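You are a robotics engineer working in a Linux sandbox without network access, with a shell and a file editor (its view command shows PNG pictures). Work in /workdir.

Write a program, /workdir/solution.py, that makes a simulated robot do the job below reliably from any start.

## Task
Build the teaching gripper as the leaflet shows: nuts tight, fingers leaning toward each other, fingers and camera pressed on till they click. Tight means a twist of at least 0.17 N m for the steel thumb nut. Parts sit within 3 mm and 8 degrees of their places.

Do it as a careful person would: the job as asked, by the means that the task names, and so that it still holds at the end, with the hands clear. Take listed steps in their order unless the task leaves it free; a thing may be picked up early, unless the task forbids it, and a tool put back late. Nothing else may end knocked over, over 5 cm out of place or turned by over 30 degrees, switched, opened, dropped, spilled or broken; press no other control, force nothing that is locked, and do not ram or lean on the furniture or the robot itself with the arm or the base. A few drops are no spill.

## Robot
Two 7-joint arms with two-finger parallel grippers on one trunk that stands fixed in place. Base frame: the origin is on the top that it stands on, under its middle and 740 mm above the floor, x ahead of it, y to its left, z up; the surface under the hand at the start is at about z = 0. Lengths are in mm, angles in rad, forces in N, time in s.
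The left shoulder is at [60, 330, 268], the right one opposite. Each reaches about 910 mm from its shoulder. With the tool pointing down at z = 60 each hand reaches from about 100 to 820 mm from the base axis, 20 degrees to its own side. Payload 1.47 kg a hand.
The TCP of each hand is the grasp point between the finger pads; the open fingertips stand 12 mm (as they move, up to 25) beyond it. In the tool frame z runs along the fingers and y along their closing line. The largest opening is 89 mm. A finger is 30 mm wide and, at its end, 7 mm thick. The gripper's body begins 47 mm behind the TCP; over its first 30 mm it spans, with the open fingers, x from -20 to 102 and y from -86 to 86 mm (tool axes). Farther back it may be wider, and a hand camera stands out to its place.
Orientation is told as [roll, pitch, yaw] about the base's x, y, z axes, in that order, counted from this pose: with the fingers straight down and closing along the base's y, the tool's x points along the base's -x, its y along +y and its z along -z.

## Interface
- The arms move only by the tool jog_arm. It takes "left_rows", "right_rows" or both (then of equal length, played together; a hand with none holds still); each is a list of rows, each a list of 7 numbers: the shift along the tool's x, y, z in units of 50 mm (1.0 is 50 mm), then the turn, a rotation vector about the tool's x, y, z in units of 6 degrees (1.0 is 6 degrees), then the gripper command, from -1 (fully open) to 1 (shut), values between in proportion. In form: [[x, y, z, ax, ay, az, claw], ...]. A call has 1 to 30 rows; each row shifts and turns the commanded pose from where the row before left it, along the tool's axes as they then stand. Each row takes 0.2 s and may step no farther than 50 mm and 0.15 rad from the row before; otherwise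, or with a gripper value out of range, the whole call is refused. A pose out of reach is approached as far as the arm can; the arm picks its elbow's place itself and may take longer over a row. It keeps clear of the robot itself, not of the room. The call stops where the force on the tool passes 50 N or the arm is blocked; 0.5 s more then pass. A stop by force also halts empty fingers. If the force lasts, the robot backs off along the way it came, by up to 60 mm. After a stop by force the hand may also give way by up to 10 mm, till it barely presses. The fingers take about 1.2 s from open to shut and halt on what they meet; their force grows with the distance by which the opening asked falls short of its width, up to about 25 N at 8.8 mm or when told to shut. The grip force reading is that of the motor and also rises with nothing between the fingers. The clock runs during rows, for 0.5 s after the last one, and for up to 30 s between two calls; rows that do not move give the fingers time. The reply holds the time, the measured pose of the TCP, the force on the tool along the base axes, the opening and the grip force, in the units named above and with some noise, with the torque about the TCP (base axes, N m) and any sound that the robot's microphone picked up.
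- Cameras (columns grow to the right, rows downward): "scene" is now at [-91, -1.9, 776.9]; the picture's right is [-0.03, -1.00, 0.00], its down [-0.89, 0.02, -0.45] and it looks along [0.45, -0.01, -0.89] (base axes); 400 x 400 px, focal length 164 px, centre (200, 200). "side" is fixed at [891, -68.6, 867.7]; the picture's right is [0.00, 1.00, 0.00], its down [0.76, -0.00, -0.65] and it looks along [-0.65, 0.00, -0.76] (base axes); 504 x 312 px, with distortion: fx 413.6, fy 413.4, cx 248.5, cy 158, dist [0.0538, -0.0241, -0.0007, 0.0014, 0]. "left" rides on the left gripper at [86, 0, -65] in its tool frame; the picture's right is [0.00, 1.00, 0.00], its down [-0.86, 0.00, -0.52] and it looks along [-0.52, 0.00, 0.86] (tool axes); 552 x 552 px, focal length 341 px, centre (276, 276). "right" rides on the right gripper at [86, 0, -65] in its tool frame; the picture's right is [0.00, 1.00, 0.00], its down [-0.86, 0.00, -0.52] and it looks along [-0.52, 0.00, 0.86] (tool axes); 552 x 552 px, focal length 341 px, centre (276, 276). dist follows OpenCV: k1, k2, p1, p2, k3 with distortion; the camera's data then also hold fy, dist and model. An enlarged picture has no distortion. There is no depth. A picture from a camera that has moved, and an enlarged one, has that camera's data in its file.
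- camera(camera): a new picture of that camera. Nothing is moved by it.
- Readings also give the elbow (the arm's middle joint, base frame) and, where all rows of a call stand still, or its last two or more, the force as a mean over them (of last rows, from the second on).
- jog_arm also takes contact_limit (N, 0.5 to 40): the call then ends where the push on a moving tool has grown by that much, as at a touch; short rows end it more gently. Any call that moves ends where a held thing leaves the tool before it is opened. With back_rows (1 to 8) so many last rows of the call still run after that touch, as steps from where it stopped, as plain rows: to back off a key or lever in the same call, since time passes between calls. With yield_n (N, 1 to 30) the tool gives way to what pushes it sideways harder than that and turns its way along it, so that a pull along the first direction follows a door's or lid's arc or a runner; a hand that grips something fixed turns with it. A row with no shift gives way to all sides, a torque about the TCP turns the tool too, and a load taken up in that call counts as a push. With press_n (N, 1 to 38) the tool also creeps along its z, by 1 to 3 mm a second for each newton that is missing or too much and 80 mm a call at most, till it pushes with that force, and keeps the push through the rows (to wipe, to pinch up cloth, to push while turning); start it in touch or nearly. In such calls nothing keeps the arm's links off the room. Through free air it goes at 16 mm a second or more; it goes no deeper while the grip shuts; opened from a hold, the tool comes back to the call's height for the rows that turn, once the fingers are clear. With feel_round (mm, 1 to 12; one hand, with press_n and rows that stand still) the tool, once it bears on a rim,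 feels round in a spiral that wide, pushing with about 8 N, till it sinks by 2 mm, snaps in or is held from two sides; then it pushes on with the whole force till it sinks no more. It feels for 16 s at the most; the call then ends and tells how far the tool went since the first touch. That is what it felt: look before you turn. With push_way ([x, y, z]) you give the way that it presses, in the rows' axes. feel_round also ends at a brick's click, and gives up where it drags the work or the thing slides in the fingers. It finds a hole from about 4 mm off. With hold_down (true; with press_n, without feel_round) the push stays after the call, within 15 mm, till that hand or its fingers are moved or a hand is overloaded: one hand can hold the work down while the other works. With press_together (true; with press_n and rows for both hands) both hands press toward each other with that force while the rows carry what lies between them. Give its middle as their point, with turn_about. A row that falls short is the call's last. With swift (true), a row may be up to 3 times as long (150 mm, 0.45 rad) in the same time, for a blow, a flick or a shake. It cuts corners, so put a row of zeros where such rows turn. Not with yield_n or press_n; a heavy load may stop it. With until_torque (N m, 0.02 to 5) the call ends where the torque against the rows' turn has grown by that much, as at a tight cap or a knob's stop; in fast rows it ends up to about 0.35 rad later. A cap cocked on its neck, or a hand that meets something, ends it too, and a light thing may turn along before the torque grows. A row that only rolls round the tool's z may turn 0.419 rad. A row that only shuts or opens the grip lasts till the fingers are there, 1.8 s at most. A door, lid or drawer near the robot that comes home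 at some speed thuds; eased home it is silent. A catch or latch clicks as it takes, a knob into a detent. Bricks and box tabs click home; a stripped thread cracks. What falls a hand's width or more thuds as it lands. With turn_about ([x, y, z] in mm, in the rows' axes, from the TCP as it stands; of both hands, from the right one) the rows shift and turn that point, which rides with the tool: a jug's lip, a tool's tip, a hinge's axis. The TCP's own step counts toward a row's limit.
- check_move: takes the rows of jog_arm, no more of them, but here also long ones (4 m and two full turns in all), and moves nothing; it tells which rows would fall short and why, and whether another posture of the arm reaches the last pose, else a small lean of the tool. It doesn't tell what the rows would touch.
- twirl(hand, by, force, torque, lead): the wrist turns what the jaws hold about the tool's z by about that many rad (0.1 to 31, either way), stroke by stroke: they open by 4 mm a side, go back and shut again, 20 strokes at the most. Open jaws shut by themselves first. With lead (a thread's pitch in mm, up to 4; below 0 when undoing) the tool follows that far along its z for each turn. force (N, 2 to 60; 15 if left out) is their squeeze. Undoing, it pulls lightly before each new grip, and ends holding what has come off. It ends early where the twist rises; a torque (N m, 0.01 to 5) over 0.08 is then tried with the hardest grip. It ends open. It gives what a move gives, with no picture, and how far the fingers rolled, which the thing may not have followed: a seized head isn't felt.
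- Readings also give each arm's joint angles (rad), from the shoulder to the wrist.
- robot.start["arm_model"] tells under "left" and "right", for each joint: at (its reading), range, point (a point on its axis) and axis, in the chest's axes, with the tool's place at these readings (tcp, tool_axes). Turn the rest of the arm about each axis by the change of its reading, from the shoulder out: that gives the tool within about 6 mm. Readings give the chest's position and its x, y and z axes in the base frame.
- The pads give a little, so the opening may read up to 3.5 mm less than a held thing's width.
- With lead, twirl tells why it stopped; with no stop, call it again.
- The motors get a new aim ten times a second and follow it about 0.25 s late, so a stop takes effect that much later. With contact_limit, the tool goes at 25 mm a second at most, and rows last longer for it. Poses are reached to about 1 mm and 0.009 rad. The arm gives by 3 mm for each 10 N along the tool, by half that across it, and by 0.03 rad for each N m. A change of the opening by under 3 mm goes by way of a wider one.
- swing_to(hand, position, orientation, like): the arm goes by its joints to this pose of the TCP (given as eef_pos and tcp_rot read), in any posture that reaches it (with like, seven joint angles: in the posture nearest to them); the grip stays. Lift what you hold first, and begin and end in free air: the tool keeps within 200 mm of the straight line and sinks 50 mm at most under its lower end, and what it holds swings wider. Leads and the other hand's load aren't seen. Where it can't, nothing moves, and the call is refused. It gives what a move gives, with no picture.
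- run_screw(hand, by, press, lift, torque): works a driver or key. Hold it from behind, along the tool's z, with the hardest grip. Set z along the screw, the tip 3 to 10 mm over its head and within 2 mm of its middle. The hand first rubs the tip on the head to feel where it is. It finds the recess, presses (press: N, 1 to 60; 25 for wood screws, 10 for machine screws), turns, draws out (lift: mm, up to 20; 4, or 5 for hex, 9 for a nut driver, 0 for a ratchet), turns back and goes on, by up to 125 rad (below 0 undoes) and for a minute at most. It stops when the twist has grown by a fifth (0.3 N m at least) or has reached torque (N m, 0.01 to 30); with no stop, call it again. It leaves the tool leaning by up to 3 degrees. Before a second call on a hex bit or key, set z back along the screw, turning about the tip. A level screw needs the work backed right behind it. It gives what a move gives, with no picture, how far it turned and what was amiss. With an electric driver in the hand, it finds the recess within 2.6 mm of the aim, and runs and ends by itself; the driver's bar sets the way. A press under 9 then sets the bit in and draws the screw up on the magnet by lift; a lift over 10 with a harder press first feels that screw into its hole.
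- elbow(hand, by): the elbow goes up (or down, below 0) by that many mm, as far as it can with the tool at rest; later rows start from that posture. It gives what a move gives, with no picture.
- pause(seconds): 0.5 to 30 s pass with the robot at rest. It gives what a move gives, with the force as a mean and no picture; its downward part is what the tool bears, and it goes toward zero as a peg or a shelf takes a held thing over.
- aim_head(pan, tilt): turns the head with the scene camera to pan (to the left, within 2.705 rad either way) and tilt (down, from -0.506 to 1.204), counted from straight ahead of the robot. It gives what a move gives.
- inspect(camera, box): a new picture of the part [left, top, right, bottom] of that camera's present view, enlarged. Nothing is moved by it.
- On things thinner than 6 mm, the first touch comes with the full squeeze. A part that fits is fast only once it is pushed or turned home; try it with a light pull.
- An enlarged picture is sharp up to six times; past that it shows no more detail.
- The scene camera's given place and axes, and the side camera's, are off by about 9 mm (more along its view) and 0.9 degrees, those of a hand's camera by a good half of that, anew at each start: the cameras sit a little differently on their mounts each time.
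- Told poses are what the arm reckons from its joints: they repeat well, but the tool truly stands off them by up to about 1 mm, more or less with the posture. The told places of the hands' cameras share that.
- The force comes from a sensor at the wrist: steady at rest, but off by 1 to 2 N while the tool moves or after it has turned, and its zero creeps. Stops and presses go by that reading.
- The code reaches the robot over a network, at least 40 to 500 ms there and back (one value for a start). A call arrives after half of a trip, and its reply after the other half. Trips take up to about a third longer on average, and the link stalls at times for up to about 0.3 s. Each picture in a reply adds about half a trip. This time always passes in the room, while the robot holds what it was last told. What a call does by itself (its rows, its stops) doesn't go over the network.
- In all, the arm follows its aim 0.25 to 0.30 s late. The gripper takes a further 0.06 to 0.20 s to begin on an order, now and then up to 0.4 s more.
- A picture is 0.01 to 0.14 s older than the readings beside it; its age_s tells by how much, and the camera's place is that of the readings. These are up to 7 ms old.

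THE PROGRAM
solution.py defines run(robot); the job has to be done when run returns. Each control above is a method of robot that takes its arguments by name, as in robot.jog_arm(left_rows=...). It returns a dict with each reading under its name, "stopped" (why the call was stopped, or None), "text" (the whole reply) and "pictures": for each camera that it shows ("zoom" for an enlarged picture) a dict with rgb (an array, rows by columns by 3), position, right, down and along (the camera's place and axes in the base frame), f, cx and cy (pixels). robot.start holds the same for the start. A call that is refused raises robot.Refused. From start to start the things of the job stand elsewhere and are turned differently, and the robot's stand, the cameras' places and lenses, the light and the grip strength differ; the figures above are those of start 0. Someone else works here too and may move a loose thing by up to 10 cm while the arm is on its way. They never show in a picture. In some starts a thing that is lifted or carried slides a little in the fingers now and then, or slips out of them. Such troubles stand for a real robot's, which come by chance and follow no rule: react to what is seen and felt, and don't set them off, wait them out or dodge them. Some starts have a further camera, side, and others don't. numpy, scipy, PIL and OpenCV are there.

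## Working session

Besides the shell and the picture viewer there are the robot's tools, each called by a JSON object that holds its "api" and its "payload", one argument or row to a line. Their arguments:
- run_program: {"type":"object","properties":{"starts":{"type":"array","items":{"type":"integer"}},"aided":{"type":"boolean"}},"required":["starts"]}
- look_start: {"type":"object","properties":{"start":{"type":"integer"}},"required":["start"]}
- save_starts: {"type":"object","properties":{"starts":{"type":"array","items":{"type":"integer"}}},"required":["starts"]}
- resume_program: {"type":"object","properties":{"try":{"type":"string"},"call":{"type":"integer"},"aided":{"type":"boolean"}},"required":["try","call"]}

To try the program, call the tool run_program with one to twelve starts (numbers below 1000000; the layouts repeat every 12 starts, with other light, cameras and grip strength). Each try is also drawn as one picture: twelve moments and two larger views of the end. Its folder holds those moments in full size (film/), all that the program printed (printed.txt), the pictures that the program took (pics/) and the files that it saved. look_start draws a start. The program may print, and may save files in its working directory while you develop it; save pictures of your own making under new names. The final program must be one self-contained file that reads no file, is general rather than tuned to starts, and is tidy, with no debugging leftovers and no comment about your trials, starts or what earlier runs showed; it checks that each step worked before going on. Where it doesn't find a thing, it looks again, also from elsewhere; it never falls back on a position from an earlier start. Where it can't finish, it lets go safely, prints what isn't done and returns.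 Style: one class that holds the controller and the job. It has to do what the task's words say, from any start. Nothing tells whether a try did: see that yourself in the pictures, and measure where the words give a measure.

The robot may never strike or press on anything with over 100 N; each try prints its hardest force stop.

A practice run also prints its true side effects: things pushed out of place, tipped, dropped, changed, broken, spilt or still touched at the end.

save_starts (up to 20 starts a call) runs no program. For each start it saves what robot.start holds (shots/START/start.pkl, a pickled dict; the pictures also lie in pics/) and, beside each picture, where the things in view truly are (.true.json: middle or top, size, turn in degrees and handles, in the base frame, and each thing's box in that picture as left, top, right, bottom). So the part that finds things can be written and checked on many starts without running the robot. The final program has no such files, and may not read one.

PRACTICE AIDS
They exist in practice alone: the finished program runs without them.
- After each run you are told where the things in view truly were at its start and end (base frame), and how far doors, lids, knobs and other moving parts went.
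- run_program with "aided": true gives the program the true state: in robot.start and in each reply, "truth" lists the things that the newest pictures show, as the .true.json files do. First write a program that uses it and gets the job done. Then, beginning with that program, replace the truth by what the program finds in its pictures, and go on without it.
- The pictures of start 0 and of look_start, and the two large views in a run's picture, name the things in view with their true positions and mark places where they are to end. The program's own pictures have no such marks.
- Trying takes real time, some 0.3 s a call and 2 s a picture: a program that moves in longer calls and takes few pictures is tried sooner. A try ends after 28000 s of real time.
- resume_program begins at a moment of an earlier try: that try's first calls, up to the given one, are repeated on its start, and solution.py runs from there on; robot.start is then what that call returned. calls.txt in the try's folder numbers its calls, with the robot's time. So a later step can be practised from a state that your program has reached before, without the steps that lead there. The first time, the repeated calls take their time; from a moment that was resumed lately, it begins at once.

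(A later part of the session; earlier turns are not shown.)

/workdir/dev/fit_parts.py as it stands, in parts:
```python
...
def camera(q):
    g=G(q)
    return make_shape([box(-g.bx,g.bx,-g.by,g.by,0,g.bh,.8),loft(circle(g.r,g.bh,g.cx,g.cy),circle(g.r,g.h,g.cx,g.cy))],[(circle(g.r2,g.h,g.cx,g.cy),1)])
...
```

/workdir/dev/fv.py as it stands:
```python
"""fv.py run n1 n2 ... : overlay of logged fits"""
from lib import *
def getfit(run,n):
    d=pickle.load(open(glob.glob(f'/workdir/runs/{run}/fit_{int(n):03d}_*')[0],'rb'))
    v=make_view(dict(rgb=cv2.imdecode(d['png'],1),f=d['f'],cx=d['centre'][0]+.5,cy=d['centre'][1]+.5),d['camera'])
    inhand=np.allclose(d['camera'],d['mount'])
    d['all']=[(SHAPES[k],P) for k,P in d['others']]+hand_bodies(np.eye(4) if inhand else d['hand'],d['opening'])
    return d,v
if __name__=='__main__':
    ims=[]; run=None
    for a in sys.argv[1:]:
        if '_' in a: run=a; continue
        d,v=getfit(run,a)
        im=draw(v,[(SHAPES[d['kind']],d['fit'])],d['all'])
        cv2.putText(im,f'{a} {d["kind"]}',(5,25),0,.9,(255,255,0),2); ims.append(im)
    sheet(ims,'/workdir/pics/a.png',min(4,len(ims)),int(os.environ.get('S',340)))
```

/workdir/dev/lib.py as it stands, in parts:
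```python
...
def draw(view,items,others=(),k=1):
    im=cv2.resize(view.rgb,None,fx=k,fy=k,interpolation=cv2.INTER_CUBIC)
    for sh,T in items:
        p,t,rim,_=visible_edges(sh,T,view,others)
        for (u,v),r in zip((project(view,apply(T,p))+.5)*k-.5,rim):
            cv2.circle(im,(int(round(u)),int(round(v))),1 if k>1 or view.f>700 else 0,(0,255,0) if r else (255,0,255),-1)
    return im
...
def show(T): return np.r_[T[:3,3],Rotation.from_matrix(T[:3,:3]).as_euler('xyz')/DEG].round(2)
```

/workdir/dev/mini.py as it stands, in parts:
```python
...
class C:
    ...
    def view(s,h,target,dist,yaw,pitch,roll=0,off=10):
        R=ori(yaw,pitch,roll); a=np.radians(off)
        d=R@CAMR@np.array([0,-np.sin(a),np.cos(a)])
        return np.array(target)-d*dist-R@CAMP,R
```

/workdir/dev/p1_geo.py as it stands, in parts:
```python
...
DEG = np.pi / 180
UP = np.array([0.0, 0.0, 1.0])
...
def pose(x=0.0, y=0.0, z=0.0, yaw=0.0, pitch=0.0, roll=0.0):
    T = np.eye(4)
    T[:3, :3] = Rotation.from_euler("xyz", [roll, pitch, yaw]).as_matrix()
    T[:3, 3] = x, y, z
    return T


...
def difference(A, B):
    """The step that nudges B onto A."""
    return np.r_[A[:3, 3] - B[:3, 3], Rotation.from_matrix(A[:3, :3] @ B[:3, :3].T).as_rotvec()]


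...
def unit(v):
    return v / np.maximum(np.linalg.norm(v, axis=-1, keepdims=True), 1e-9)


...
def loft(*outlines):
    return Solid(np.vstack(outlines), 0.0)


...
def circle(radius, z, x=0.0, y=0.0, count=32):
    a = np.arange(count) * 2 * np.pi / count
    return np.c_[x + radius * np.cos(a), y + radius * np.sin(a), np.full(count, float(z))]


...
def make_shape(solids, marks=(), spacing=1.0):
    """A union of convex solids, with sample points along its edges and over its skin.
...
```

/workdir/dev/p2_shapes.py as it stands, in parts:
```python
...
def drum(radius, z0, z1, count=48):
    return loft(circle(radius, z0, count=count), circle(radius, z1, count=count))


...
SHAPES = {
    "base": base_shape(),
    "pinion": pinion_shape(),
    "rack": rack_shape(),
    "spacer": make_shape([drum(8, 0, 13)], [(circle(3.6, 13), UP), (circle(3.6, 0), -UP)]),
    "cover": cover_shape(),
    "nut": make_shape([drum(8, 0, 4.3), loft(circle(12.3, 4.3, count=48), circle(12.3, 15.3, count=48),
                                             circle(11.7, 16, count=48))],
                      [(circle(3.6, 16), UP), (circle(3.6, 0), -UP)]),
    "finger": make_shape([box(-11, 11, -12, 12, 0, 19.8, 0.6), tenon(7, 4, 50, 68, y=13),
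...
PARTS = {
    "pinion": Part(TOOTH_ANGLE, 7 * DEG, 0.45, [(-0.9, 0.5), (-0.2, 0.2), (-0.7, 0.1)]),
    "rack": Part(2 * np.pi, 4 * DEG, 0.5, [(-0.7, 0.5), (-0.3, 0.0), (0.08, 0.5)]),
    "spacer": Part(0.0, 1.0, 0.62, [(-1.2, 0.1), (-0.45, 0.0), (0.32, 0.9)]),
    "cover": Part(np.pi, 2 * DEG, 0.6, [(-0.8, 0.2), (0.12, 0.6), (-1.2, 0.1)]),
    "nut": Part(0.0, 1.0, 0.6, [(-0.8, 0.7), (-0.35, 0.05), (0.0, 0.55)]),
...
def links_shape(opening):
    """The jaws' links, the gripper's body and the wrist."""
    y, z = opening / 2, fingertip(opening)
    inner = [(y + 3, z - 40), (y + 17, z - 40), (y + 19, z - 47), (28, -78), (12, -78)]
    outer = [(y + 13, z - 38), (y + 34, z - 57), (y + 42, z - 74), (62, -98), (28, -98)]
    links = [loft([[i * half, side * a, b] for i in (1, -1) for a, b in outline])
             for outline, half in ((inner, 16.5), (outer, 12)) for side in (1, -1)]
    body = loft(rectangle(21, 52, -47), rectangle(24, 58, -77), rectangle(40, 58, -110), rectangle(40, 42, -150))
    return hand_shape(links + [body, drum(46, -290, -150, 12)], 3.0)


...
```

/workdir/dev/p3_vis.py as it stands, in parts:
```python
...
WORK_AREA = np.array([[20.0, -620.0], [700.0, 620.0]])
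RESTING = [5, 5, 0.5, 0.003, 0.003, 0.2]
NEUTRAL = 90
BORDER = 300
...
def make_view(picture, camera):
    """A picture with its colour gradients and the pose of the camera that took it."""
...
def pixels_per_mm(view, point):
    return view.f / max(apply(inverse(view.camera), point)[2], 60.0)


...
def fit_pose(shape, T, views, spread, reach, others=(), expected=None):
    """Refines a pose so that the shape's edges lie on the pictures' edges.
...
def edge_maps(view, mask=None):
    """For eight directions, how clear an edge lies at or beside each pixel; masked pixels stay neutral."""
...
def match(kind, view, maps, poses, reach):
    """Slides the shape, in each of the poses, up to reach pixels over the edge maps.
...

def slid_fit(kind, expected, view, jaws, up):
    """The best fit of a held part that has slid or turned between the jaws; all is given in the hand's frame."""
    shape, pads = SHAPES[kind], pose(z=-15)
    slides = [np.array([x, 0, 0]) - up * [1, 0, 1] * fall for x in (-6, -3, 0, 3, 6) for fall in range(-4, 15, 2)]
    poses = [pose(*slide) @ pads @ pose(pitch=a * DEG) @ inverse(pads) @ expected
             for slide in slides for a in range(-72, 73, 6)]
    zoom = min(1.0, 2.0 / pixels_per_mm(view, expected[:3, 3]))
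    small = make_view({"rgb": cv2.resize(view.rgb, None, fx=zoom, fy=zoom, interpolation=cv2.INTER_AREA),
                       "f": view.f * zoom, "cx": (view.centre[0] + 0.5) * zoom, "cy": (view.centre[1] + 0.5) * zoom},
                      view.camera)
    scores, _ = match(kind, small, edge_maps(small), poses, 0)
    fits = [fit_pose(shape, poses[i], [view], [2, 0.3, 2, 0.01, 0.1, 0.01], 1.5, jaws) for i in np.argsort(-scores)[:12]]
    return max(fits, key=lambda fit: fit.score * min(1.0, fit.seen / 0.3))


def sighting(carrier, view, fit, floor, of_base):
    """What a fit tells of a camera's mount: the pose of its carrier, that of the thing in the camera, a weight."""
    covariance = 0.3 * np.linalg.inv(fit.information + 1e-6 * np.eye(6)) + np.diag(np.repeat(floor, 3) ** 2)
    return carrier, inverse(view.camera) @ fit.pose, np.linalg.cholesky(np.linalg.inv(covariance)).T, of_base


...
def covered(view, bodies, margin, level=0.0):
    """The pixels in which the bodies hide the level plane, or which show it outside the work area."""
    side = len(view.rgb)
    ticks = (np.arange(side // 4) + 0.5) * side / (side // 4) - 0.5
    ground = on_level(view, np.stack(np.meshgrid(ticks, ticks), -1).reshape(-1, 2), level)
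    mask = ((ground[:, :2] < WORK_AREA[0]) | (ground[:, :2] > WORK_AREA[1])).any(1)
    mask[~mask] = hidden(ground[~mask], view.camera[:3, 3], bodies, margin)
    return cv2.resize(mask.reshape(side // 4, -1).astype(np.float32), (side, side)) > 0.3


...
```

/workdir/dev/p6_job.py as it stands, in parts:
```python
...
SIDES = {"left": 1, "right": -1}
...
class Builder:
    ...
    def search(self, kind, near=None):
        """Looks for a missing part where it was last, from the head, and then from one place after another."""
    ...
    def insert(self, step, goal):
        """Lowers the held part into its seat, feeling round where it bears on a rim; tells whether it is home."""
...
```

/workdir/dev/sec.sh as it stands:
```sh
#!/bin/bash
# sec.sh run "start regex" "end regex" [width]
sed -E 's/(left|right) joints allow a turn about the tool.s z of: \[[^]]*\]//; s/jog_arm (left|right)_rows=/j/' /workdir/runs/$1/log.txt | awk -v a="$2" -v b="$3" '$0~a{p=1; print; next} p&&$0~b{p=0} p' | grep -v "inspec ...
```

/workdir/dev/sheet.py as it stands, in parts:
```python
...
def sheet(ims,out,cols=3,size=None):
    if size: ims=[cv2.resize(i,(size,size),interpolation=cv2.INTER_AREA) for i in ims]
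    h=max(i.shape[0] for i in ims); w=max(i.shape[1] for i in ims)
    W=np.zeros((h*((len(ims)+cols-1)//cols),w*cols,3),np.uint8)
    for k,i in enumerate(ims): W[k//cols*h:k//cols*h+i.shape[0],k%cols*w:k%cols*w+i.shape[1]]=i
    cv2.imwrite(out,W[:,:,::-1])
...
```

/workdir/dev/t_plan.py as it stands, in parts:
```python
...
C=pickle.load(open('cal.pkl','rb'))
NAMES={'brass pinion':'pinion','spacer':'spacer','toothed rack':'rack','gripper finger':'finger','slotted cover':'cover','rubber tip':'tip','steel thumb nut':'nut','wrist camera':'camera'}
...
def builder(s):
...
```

```bash
cd /workdir; cat dev/x_chk.py; cut -c1-420 runs/010_start6/log.txt | grep -v "^ *$" | awk '!s[substr($0,index($0,"rows=")+8,60)]++' | head -12; cd dev; python -c "
from t_plan import *
b=builder(0)
for h in SIDES: print(b.arms[h].limits.T, b.arms[h].points, b.arms[h].axes.round(2))
" | head -20; grep -h "out of reach" ../runs/011*/log.txt | sed 's/.*hand out of reach/ /' | cut -c1-200 | sort | uniq -c | sort -rn | head; S=400 python fv.py 011_start22 56 011_start23 59 011_start12 59 61
```

```text
def MAIN(b):
    b.use("right"); b.park(); b.use("left")
    out=[]
    def chk(tag,*goals):
        rows,T=[],b.aim
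        for g in goals:
            m=difference(g,T); ax=(T@DOWN)[:3,:3]
            rows.append([*map(float,np.r_[m[:3]@ax/50,m[3:]@ax/(6*DEG)]),b.claws[b.hand]]); T=g
        try: r=b.robot._r.check_move(**{b.hand+"_rows":rows}); t=r["text"]
        except b.robot.Refused as e: t="REF "+str(e); r={}
        _log("CHK",tag,_show(goals[-1]),t.replace("\n"," | "), list(r) if not out else ""); out.append(1)
    b.set_opening(30)
    for yaw in (0,45,90,135,180,-90):
        if not b.travel(pose(330,0,200,yaw*DEG)): continue
        for pitch in (0,-20):
            P=lambda x,y,z=30: pose(x,y,z,yaw*DEG,pitch*DEG)
            chk("pole",P(300,0),P(0,0))
            chk("colx",P(360,-330),P(60,-330))
            chk("cold",P(272,-118),P(60,-330))
            chk("own",P(360,330),P(60,330))
>park
  >travel [170.2 659.9 330.0 0.0 0.0 130.0]
    #1 swing_to like=[-0.91, -0.46, -0.26, 2.17, -0.12, 1.42, -2.0] t3 [169.8, 659.7, 329.8] [  0.2   0.2 130. ] F[1.5, -0.8, -1.4] M[0.11, 0.22, 0.02] op 88.7 gf 0.2 
  >travel [170.0 -660.1 330.0 0.0 0.0 -130.0]
#3 jog_arm left_rows=3 t9 [170.3, 659.6, 329.8] [  0.2   0.1 129.9] F[1.29, -0.61, -1.48] M[0.06, 0.21, 0.02] op 29.9 gf 0.0 left joints allow a turn about the tool's z of: [2.269, -6.109] NEWKEYS {'right_mean force': [0.04, -0.5, 0.42], 'left_mean force': [1.29, -0.61, -1.48], "left joints allow a turn about the tool's z of": [2.269, -6.109]}
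>travel [330.0 0.0 200.0 0.0 0.0 0.0]
  #4 swing_to like=[0.92, -0.11, -0.03, 2.25, -0.0, 1.0, -2.25] t12 [329.3, -0.1, 199.7] [ 0.1  0.  -0.2] F[0.0, 0.0, -0.1] M[-0.01, -0.01, 0.0] op 29.9 gf 0.1 
CHK pole [0.0 0.0 30.0 0.0 0.0 0.0] left hand would fall short: row 2 (row 2: the arm would meet the robot's body; short by 124.0 mm and 0.0 rad; no clear posture reaches the last pose from here) ['stopped', 'text', 'left hand would fall short', 'truth', 'pictures']
CHK colx [60.0 -330.0 30.0 0.0 0.0 0.0] left hand would fall short: row 2 (row 2: the arm would meet the other arm; short by 194.0 mm and 0.0 rad; no clear posture reaches the last pose from here) 
CHK cold [60.0 -330.0 30.0 0.0 0.0 0.0] left hand would fall short: row 2 (row 2: the arm would meet the other arm; short by 180.0 mm and 0.0 rad; no clear posture reaches the last pose from here) 
CHK own [60.0 330.0 30.0 0.0 0.0 0.0] left hand would fall short: row 2 (row 2: the arm would meet the robot's body; short by 196.0 mm and 0.0 rad; no clear posture reaches the last pose from here) 
CHK pole [0.0 0.0 30.0 0.0 -20.0 0.0] left hand would fall short: row 2 (row 2: the arm would meet the robot's body; short by 166.0 mm and 0.0 rad; no clear posture reaches the last pose from here) 
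[[-3.054 -2.025 -3.054 -0.052 -3.054 -1.658 -3.054]
 [ 3.054  2.059  3.054  3.159  3.054  3.107  3.054]] [[  60.1    329.9    267.9  ]
 [  60.1    329.9    267.9  ]
 [  60.121  329.902  560.947]
 [ 112.617  329.94   560.988]
 [  35.121  329.901  903.491]
 [  35.121  329.901  903.491]
 [ -40.852  329.92  1000.452]] [[ 0.  0. -1.]
 [ 0.  1.  0.]
 [ 0. -0. -1.]
 [ 0.  1. -0.]
 [ 0. -0. -1.]
 [ 0.  1. -0.]
 [ 0. -0. -1.]]
[[-3.054 -2.025 -3.054 -0.052 -3.054 -1.658 -3.054]
 [ 3.054  2.059  3.054  3.159  3.054  3.107  3.054]] [[  60.1   -330.1    267.9  ]
 [  60.1   -330.1    267.9  ]
 [  60.09  -330.109  560.964]
 [ 112.554 -330.094  560.977]
 [  35.021 -330.049  903.497]
      3  , approached as far as the arm can: row 2 (row 2: the arm would meet the other arm; short by 15.0 mm and 0.0 rad)
      1  , approached as far as the arm can: row 9 (row 9: the arm would meet the robot's body; short by 4.0 mm and 0.0 rad)
      1  , approached as far as the arm can: row 8 (row 8: the arm would meet the robot's body; short by 5.0 mm and 0.0 rad)
      1  , approached as far as the arm can: row 8 (row 8: the arm would meet the robot's body; short by 18.0 mm and 0.0 rad)
      1  , approached as far as the arm can: row 7 (row 7: the arm would meet the robot's body; short by 9.0 mm and 0.0 rad)
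      1  , approached as far as the arm can: row 7 (row 7: the arm would meet the robot's body; short by 8.0 mm and 0.0 rad)
      1  , approached as far as the arm can: row 5 (row 5: the arm would meet the other arm; short by 8.0 mm and 0.0 rad)
      1  , approached as far as the arm can: row 5 (row 5: the arm would meet the other arm; short by 18.0 mm and 0.0 rad)
      1  , approached as far as the arm can: row 3 (row 3: the arm would meet the other arm; short by 4.0 mm and 0.0 rad)
      1  , approached as far as the arm can: row 3 (row 3: the arm would meet the other arm; short by 11.0 mm and 0.0 rad)
```

View /workdir/pics/a.png

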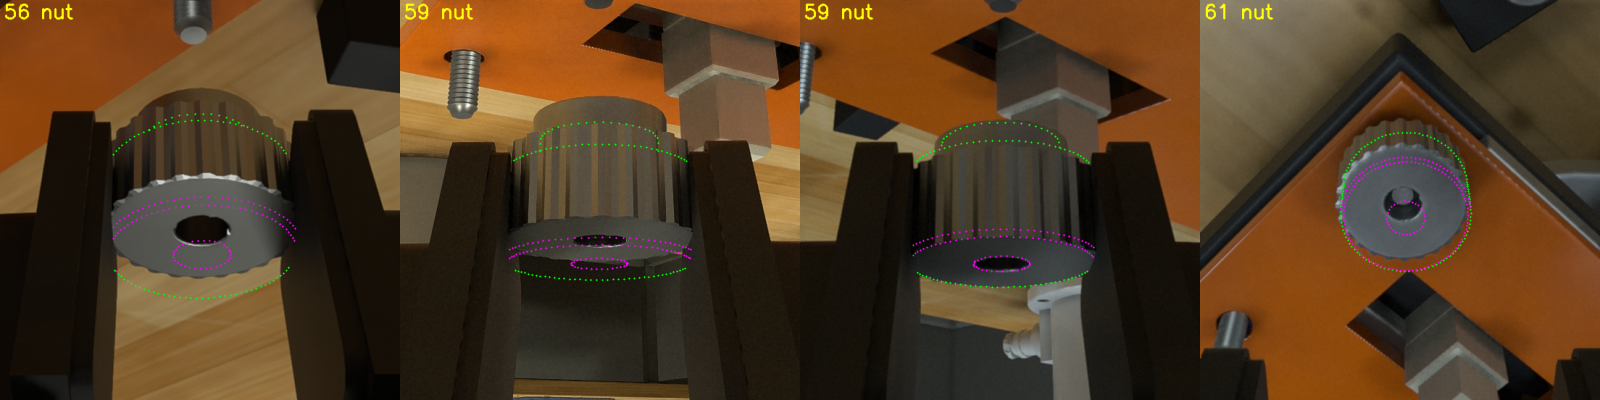

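```bash
cd /workdir/dev; cat > t.py <<'E'
from fv import *
ims=[]
for run,n in (('011_start22',56),('011_start23',59),('011_start12',59)):
    d,v=getfit(run,n)
    f=slid_fit(d['kind'],d['T'],v,d['all'],d['hand'][2,:3])
    print(show(d['T']),show(f.pose),f.score,f.seen)
    ims.append(draw(v,[(SHAPES[d['kind']],f.pose)],d['all']))
sheet(ims,'/workdir/pics/a.png',3,300)
E
python t.py; ./sec.sh 011_start22 "FIT56" ">finish" 250;  ./sec.sh 011_start23 "FIT59" ">finish" 250; grep -B1 "FIT56" ../runs/011_start22/log.txt | cut -c1-300;  grep -B1 "FIT59" ../runs/011_start23/log.txt | cut -c1-300; ./sec.sh 011_start12 "FIT59" ">do_step" 250 | grep -v ^truth
```

```text
[ -2.74   0.   -30.95   7.63 -12.95 149.13] [ -1.64   0.09 -35.77   6.47 -10.83 149.41] 0.6134220521526538 0.7434944237918215
[ -8.96   0.   -30.36  -0.   -30.   180.  ] [  -9.23    0.01  -33.74   -0.02  -28.66 -180.  ] 0.5371980891178676 0.7573529411764706
[ -9.2    0.   -30.53   8.5  -28.88 162.81] [ -6.78   0.07 -32.54   8.28 -28.13 162.93] 0.493451209135355 0.7536764705882353
FIT56 measure_held nut Fit([-2.8 -0.1 -31.1 7.8 -13.2 149.1] sc 0.12 seen 0.73 n 131) moved [-0.06 -0.06 -0.12] [ 0.    0.24 -0.  ]
<measure_held True 
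>measure_support nut 2
truth [('spacer', [303.0, -92.0, 51.0], 83.0, 0), ('tip', [282.0, -130.0, 12.0], -70.0, 0), ('nut', [303.0, -94.0, 101.0], -149.0, 1)]
FIT57 measure_support base Fit([329.3 0.6 44.4 0.1 -0.1 0.0] sc 0.76 seen 0.09 n 101) moved [-0.32  0.59  0.12] [ 0.06 -0.1   0.03]
<measure_support [302.3 -92.4 62.2 0.1 -0.1 0.0] 
>settle [306.7 -96.7 112.8 -0.0 -12.6 135.0]
#262 j4 t706 [306.2, -96.7, 113.1] [ -0.2 -12.6 135.1] F[0.0, 0.2, -0.4] M[-0.03, -0.01, 0.01] op 23.1 gf 26.7 
#263 j5 t707 [307.1, -97.0, 113.3] [ -0.2 -12.6 135.1] F[-0.1, 0.3, -0.3] M[-0.04, -0.02, 0.01] op 23.1 gf 27.2 
#264 j5 t709 [306.9, -96.7, 113.0] [ -0.2 -12.6 135.1] F[-0.1, 0.2, -0.4] M[-0.02, -0.03, 0.0] op 23.1 gf 27.2 
>insert nut 2 [306.7 -96.7 97.5 -0.0 -12.6 135.0]
#265 j11 contact_limit=5 t710 [307.0, -97.0, 109.5] [ -0.2 -12.6 135.1] F[-0.2, 0.2, 0.7] M[0.0, 0.01, 0.0] op 23.1 gf 26.9   STOP:row 5 : touch
#266 j5 press_n=10 feel_round=3 push_way=[0.22, 0.0, 0.98] t714 [305.0, -95.5, 102.8] [ -0.2 -12.1 135.1] F[0.01, 1.29, 6.71] M[-0.01, 0.01, 0.01] op 23.1 gf 26.8 the left tool went since the first touch: [-2.2, 1.6, -6.5]  STOP:row 5 : it sank and b
<insert True 
FIT59 measure_held nut Fit([-9.1 -0.2 -30.4 0.0 -30.4 -180.0] sc 0.24 seen 0.76 n 142) moved [-0.1  -0.16 -0.02] [-0.    0.42  0.01]
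<measure_held True 
>measure_support nut 3
truth [('spacer', [357.0, 92.0, 52.0], -129.0, 0), ('nut', [358.0, 93.0, 102.0], -74.0, 1)]
FIT60 measure_support base Fit([329.7 -0.4 44.3 -0.0 -0.0 0.0] sc 0.73 seen 0.25 n 304) moved [-0.02 -0.08  0.14] [-0.04 -0.   -0.04]
<measure_support [356.7 92.6 62.3 -0.0 -0.0 0.0] 
>settle [363.7 96.6 111.6 0.0 -28.6 -150.0]
#290 j4 t928 [363.8, 96.1, 111.3] [   0.1  -28.8 -150.2] F[0.0, -0.1, -0.4] M[0.01, -0.01, -0.01] op 23.2 gf 27.3 
#291 j5 t929 [363.7, 96.6, 111.6] [   0.1  -28.8 -150.2] F[0.3, 0.3, -0.7] M[-0.06, 0.06, 0.01] op 23.2 gf 27.4 
>insert nut 3 [363.7 96.6 96.3 0.0 -28.6 -150.0]
#292 j11 contact_limit=5 t931 [363.7, 96.9, 108.4] [   0.1  -28.8 -150.2] F[0.0, -0.3, 0.3] M[-0.01, 0.05, -0.01] op 23.2 gf 27.7   STOP:row 5 : touch
#293 j5 press_n=10 feel_round=3 push_way=[0.48, -0.0, 0.88] t937 [361.1, 95.1, 102.2] [   0.3  -28.5 -149.8] F[0.0, -1.02, 7.01] M[-0.01, 0.02, 0.0] op 23.2 gf 27.8 the right tool went since the first touch: [-2.7, -2.0, -6.2]  STOP:row 5 : it sank a
<insert True 
           truth [('spacer', [303.0, -92.0, 51.0], 83.0, 0), ('tip', [282.0, -130.0, 12.0], -70.0, 0), ('nut', [303.0, -94.0, 101.0], -149.0, 1)]
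      FIT56 measure_held nut Fit([-2.8 -0.1 -31.1 7.8 -13.2 149.1] sc 0.12 seen 0.73 n 131) moved [-0.06 -0.06 -0.12] [ 0.    0.24 -0.  ]
           truth [('spacer', [357.0, 92.0, 52.0], -129.0, 0), ('nut', [358.0, 93.0, 102.0], -74.0, 1)]
      FIT59 measure_held nut Fit([-9.1 -0.2 -30.4 0.0 -30.4 -180.0] sc 0.24 seen 0.76 n 142) moved [-0.1  -0.16 -0.02] [-0.    0.42  0.01]
FIT59 measure_held nut Fit([-9.2 -0.0 -30.3 8.3 -28.3 162.9] sc 0.45 seen 0.75 n 140) moved [-0.02 -0.04  0.27] [ 0.02 -0.61 -0.06]
<measure_held True 
>measure_support nut 3
FIT60 measure_support base Fit([330.1 -0.5 44.9 0.0 -0.1 -0.0] sc 0.68 seen 0.26 n 310) moved [-0.28 -0.66 -0.06] [-0.04 -0.06 -0.04]
<measure_support [357.1 92.4 63.0 0.0 -0.1 -0.0] 
>settle [364.0 99.5 110.0 0.1 -29.1 -135.1]
#293 j4 t1056 [364.0, 99.8, 110.3] [   0.4  -29.2 -135.2] F[-0.1, 0.1, -0.4] M[0.0, -0.02, 0.02] op 23.0 gf 27.6 
>insert nut 3 [364.0 99.5 94.7 0.1 -29.1 -135.1]
#294 j11 contact_limit=5 t1058 [363.9, 100.1, 106.5] [   0.4  -29.2 -135.2] F[-0.2, -0.8, 0.8] M[0.05, 0.01, -0.03] op 23.0 gf 27.5   STOP:row 5 : touch
#295 j5 press_n=10 feel_round=3 push_way=[0.49, -0.01, 0.87] t1064 [361.7, 97.6, 100.4] [   0.8  -29.  -135.5] F[0.2, -1.06, 7.07] M[0.03, 0.04, -0.02] op 23.0 gf 28.0 the right tool went since the first touch: [-2.2, -2.4, -6.1]  STOP:row 5 : it san
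<insert True 
>finish nut 3
>tighten nut 3
>let_go
#296 j3 t1066 [361.7, 97.6, 100.4] [   0.8  -29.  -135.5] F[0.28, -0.12, 0.14] M[0.04, 0.03, -0.02] op 32.4 gf 0.2 
#297 j7 t1068 [386.4, 123.9, 166.3] [   0.8  -29.  -135.5] F[0.2, -0.1, -0.2] M[0.0, 0.04, -0.03] op 32.4 gf 0.1 
#298 swing_to like=[0.89, 0.25, 0.08, 2.0, -0.02, 0.89, 0.2] t1070 [354.9, 90.3, 137.6] [   0.     0.1 -135.4] F[1.0, -0.5, -0.2] M[0.07, 0.15, -0.02] op 32.4 gf 0.1 
#299 j12 contact_limit=5 t1074 [354.8, 90.4, 98.4] [   0.     0.1 -135.3] F[0.1, -0.1, 0.1] M[0.01, 0.01, 0.01] op 32.4 gf 0.0 
#300 twirl by=31 torque=0.3 lead=1.0 t1137 [357.2, 92.4, 96.0] [-0.1 -1.1 74.2] F[0.25, -0.19, -0.02] M[0.03, 0.05, 0.0] op 35.5 gf 0.0 fingers rolled: 18.326 | strokes: 7
#301 twirl by=31 torque=0.3 lead=1.0 t1196 [357.4, 92.2, 94.4] [-0.6 -0.8 73.6] F[-0.04, -0.49, -0.04] M[0.07, 0.01, 0.0] op 35.5 gf 0.2 fingers rolled: 15.708 | strokes: 6
#302 twirl by=31 torque=0.3 lead=1.0 t1266 [357.2, 92.8, 92.9] [  0.6  -0.4 -39.3] F[0.05, -0.27, -0.11] M[0.05, 0.02, 0.0] op 35.5 gf 0.1 fingers rolled: 9.215 | strokes: 8
#303 twirl by=31 torque=0.3 lead=1.0 t1327 [357.3, 91.7, 91.3] [-0.1 -1.  47.3] F[-0.36, -0.5, -0.73] M[0.05, 0.02, 0.0] op 35.1 gf 0.1 fingers rolled: 10.489 | strokes: 8
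#304 twirl by=31 torque=0.3 lead=1.0 t1362 [357.4, 93.0, 89.6] [   0.3    1.1 -136.5] F[0.0, -0.47, -0.18] M[0.08, -0.03, 0.0] op 35.1 gf 0.0 fingers rolled: 3.194 | strokes: 4  STOP:the twist at the wrist rose to the torque asked for
<tighten True 
>let_go
#305 j3 t1363 [357.4, 93.0, 89.6] [   0.3    1.1 -136.5] F[-0.12, -0.55, -0.11] M[0.07, -0.02, 0.0] op 35.1 gf 0.1 
#306 j7 t1365 [356.5, 92.0, 164.8] [   0.2    1.1 -136.5] F[-0.3, -0.6, -0.3] M[0.09, -0.03, 0.0] op 35.1 gf 0.1 
FIT61 finish nut Fit([356.0 90.4 63.1 -0.6 -0.4 29.8] sc 0.21 seen 1.00 n 186) moved [0.98 0.02 0.05] [-0.01 -0.   -0.12]
<finish True 
<place True 
<do_step True cpu 11
```

```bash
cd /workdir/dev; cat > t.py <<'E'
from fv import *
import re
def fits(pat):
    for f in sorted(glob.glob('/workdir/runs/011*/fit_*'+pat+'.pkl')):
        yield getfit(f.split('/')[-2],re.search(r'fit_(\d+)',f)[1])
held=list(fits('measure_held_nut')); pick=list(fits('pick_nut'))[::2]
def nut(r,r2,boss=8,hole=3.6,zb=4.3):
    return make_shape([drum(boss,0,zb),loft(circle(r,zb,count=48),circle(r2,16,count=48))],[(circle(hole,16),UP),(circle(hole,0),-UP)])
for name,sh in [('old',SHAPES['nut'])]+[(str(a),nut(*a)) for a in ((12,12),(12.1,11.8),(11.8,11.8),(12,12,8,3.4),(12,12,8,3.6,4),(12,11.7,8,3.4,4))]:
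    A=[];B=[]
    for d,v in held:
        f=fit_pose(sh,d['T'],[v],[4,.3,4,.005,.02,.01],1.5,d['all'])
        if f.score>.4: A.append(np.r_[difference(f.pose,d['T'])[:3],f.score])
    for d,v in pick:
        f=fit_pose(sh,d['T'],[v],[5,5,5,.003,.003,.1],1.5,d['all'])
        if f.score>.4: B.append(np.r_[f.pose[2,3],f.score])
    print(name,len(A),np.median(A,0),np.std(A,0),np.min(A,0)[3],len(B),np.median(B,0),np.min(B,0)[1])
for k in ('spacer','pinion','rack','cover','finger','tip','camera'):
    A=[]
    for d,v in list(fits('measure_held_'+k))[:14]:
        f=fit_pose(SHAPES[k],d['T'],[v],[4,.3,4,.005,.02,.01],1.5,d['all'])
        A.append(np.r_[difference(f.pose,d['T'])[:3],f.score,f.seen])
    print(k,len(A),np.median(A,0),np.std(A,0)[:3],np.min(A,0)[3:])
E
python t.py; grep -h "FIT.* finish" ../runs/011*/log.txt | awk '{k=$3; n[k]++; z[k]+=$6; s[k]+=$11; if(!(k in m)||$11<m[k])m[k]=$11; if(!(k in e)||$13<e[k])e[k]=$13} END{for(k in n)print k,n[k],z[k]/n[k],s[k]/n[k],m[k],e[k]}'
```

```text
old 29 [-0.079 -0.009  0.143  0.606] [1.345 0.075 1.543 0.067] 0.5109509652224672 32 [0.166 0.622] 0.5386809162891358
(12, 12) 29 [-0.969  0.023  0.859  0.659] [1.286 0.084 1.52  0.058] 0.5537672193372652 32 [1.004 0.624] 0.5686981412464472
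(12.1, 11.8) 28 [-0.74   0.032  1.118  0.655] [1.329 0.118 1.466 0.068] 0.5559158621618367 32 [0.618 0.636] 0.5859312149632152
(11.8, 11.8) 28 [-1.911  0.047  1.758  0.649] [0.781 0.123 1.094 0.053] 0.5627609109306504 32 [1.947 0.623] 0.5719408205168086
(12, 12, 8, 3.4) 29 [-1.071 -0.018  0.98   0.657] [1.464 0.076 1.475 0.053] 0.5703953956372739 32 [1.203 0.634] 0.5914275839333042
(12, 12, 8, 3.6, 4) 28 [-0.268  0.003  0.497  0.675] [1.682 0.097 1.755 0.067] 0.5477519948040617 32 [0.408 0.63 ] 0.569225555660449
(12, 11.7, 8, 3.4, 4) 29 [-0.303 -0.025  0.868  0.654] [1.207 0.091 1.517 0.074] 0.5268454531463519 32 [1.596 0.62 ] 0.546091784118126
spacer 14 [ 0.877 -0.016 -0.6    0.938  0.75 ] [0.357 0.07  0.371] [0.89  0.659]
pinion 8 [ 0.153 -0.006  0.212  0.883  0.927] [0.181 0.042 0.18 ] [0.863 0.908]
rack 14 [0.152 0.018 0.075 0.842 0.749] [0.72  0.079 0.23 ] [0.8   0.297]
cover 8 [-0.147 -0.     0.14   0.899  0.706] [0.142 0.077 0.914] [0.837 0.561]
finger 14 [-0.087 -0.017  0.235  0.88   0.548] [0.332 0.051 0.596] [0.848 0.522]
tip 14 [-0.024 -0.     0.28   0.947  0.359] [0.223 0.048 0.738] [0.917 0.344]
camera 8 [-0.049 -0.023  0.3    0.865  0.696] [0.164 0.066 0.326] [0.822 0.662]
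camera 8 45.075 0.84875 0.80 0.88
finger 15 71.24 0.834667 0.80 1.00
spacer 32 44.375 0.904688 0.84 0.50
pinion 8 44.7 0.83875 0.81 0.93
nut 30 62.5867 0.632667 0.21 1.00
tip 15 120.753 0.947333 0.54 1.00
cover 8 57.6375 0.94125 0.92 0.78
rack 16 45.0938 0.78125 0.55 0.75
```

```bash
cd /workdir/dev; mkdir -p old1; cp p?_*.py wrap.py old1/; python - <<'E'
import re
def sub(f,a,b,n=1):
    s=open(f).read(); assert s.count(a)>=1,(f,a); open(f,'w').write(s.replace(a,b) if n==0 else s.replace(a,b,n))
sub('p2_shapes.py','''    "nut": make_shape([drum(8, 0, 4.3), loft(circle(12.3, 4.3, count=48), circle(12.3, 15.3, count=48),
                                             circle(11.7, 16, count=48))],
                      [(circle(3.6, 16), UP), (circle(3.6, 0), -UP)]),''','''    "nut": make_shape([drum(8, 0, 4), drum(12.05, 4, 16)], [(circle(3.6, 16), UP), (circle(3.6, 0), -UP)]),''')
sub('p2_shapes.py','drum(46, -290, -150, 12)]','drum(46, -240, -150, 12), drum(62, -385, -240, 12)]')
s=open('p3_vis.py').read()
a=s.index('def slid_fit'); b=s.index('def sighting')
s=s[:a]+'''def shrunk(view, zoom):
    rgb = cv2.resize(view.rgb, None, fx=zoom, fy=zoom, interpolation=cv2.INTER_AREA)
    cx, cy = (view.centre + 0.5) * zoom
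    return make_view({"rgb": rgb, "f": view.f * zoom, "cx": cx, "cy": cy}, view.camera)


def held_fit(kind, expected, pivot, view, jaws):
    """The fit of a held part that may have slid down along z, or turned about y at the pivot."""
    shape = SHAPES[kind]
    steady = fit_pose(shape, expected, [view], [0.4, 0.3, 1, 0.005, 0.02, 0.01], 1.5, jaws)
    if steady.score > PARTS[kind].score + 0.15:
        return steady
    slips = list(itertools.product(np.arange(-6, 16, 1.5), np.arange(-70, 71, 3.5) * DEG))
    poses = [pose(*(pivot - fall * UP), pitch=turn) @ pose(*-pivot) @ expected for fall, turn in slips]
    small = shrunk(view, min(1.0, 1.5 / pixels_per_mm(view, expected[:3, 3])))
    scores, _ = match(kind, small, edge_maps(small), poses, 0)
    fits = [fit_pose(shape, poses[i], [view], [0.4 + 4 * abs(slips[i][1]), 0.3, 3, 0.01, 0.04, 0.01], 1.5, jaws)
            for i in np.argsort(-scores)[:16]]
    slid = max(fits, key=evidence)
    return slid if slid.score > steady.score + 0.08 else steady


'''+s[b:]
open('p3_vis.py','w').write(s)
sub('p3_vis.py','''    mask = ((ground[:, :2] < WORK_AREA[0]) | (ground[:, :2] > WORK_AREA[1])).any(1)
''','''    mask = ((ground[:, :2] < WORK_AREA[0]) | (ground[:, :2] > WORK_AREA[1])).any(1)
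    mask |= unit(view.camera[:3, 3] - ground)[:, 2] < STEEP
''')
sub('p3_vis.py','or which show it outside the work area.','or which show it at a slant or outside the work area.')
sub('p3_vis.py','NEUTRAL = 90','STEEP = 0.6\nNEUTRAL = 90')
E
grep -h "FIT.* pick cover" ../runs/011*/log.txt | cut -c1-110 | sed -n '1~2p'; python - <<'E'
import sys; sys.path.insert(0,'/workdir/dev')
from t_plan import *
for s in range(12): print(s,show(C[s]['leaflet']),show(C[s]['left'][1]), [ (t['name'],t.get('centre'),t.get('size')) for t in C[s]['truth'] if t['name'] not in NAMES][:4])
E
grep -h -o "the commanded pose.*" /workdir/runs/00*/{log,printed}.txt 2>/dev/null | cut -c1-200 | sort | uniq -c | sort -rn | head -3
```

```text
      FIT42 pick cover Fit([469.6 -313.3 15.8 0.1 0.1 176.8] sc 0.93 seen 0.92 n 453) moved [0.29 0.16 0.14] [
      FIT42 pick cover Fit([508.5 -280.6 15.9 0.1 0.0 159.2] sc 0.95 seen 0.91 n 451) moved [ 0.06  0.12 -0.01
      FIT43 pick cover Fit([452.9 -287.4 15.7 -0.1 0.0 13.9] sc 0.94 seen 0.92 n 453) moved [-0.05  0.   -0.08
      FIT44 pick cover Fit([437.7 -306.3 15.8 0.1 0.0 172.3] sc 0.94 seen 1.00 n 512) moved [-0.01 -0.13 -0.07
      FIT42 pick cover Fit([413.8 -251.9 16.2 0.0 0.0 177.0] sc 0.93 seen 0.92 n 455) moved [0.04 0.09 0.16] [
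      FIT42 pick cover Fit([438.7 -341.6 15.1 0.1 0.0 162.2] sc 0.94 seen 0.91 n 451) moved [-0.34  0.23 -0.33
      FIT44 pick cover Fit([437.6 -301.9 15.4 0.1 -0.0 172.8] sc 0.94 seen 0.89 n 443) moved [ 0.56  0.42 -0.2
      FIT42 pick cover Fit([539.1 -239.9 15.4 0.0 -0.0 30.3] sc 0.93 seen 0.92 n 453) moved [-0.15 -0.33 -0.14
0 [488.45  65.6   -3.11   0.     0.     2.61] [329.36   0.24  44.56   0.09  -0.08  -0.15] []
1 [529.19  36.72  -1.49   0.    -0.06  -2.78] [329.59  -0.55  44.44   0.07  -0.16  -0.54] []
2 [484.72 129.86   2.45  -0.01   0.01  -1.26] [330.31   0.29  44.63   0.01  -0.08   0.  ] []
3 [532.46  71.34  -0.85   0.01  -0.15  -1.35] [329.94   0.01  45.58   0.09  -0.27  -0.42] []
4 [488.03 132.35   1.27   0.01  -0.17  -2.19] [329.85   0.21  44.42   0.01  -0.06  -0.05] [('leaflet', [575.0, 130.0, 133.0], [420.0, 193.0, 265.0]), ('cover rest', [437.0, -306.0, 8.0], [172.0, 80.0, 16.0])]
5 [544.03 -34.82   3.21  -0.01  -0.02  -1.54] [330.59  -0.65  45.45  -0.03  -0.18  -0.39] []
6 [522.48  15.17  -1.57  -0.    -0.11   2.46] [329.88  -0.35  44.5    0.    -0.06  -0.15] []
7 [525.09  -6.    -1.1   -0.01  -0.12   2.57] [330.12  -0.44  44.75   0.01  -0.09  -0.05] []
8 [438.08  21.83   0.56   0.01  -0.13  -3.53] [280.   -50.13  44.58  -0.04   0.07  -0.02] []
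9 [488.05  82.46  -1.81  -0.    -0.07   5.77] [329.86  -0.35  44.61   0.01  -0.06  -0.12] []
10 [461.48  84.18  -2.6   -0.    -0.04   0.53] [330.02  -0.62  45.02  -0.02  -0.15  -0.3 ] []
11 [484.14 129.05  -0.78  -0.01  -0.12   5.19] [330.29  -0.25  45.18  -0.06  -0.13  -0.  ] []
     15 the commanded pose now lies on the row's line, as far along as the tool got
      2 the commanded pose now lies on the row's line, as far along as the tool got  STOP:stopped in row 7 (left hand): the force  NEWKEYS {'stopped in row 7 (left hand)': "the force on the tool changed by as
      2 the commanded pose now lies on the row's line, as far along as the tool got  STOP:stopped in row 7 (left hand): the force 
```

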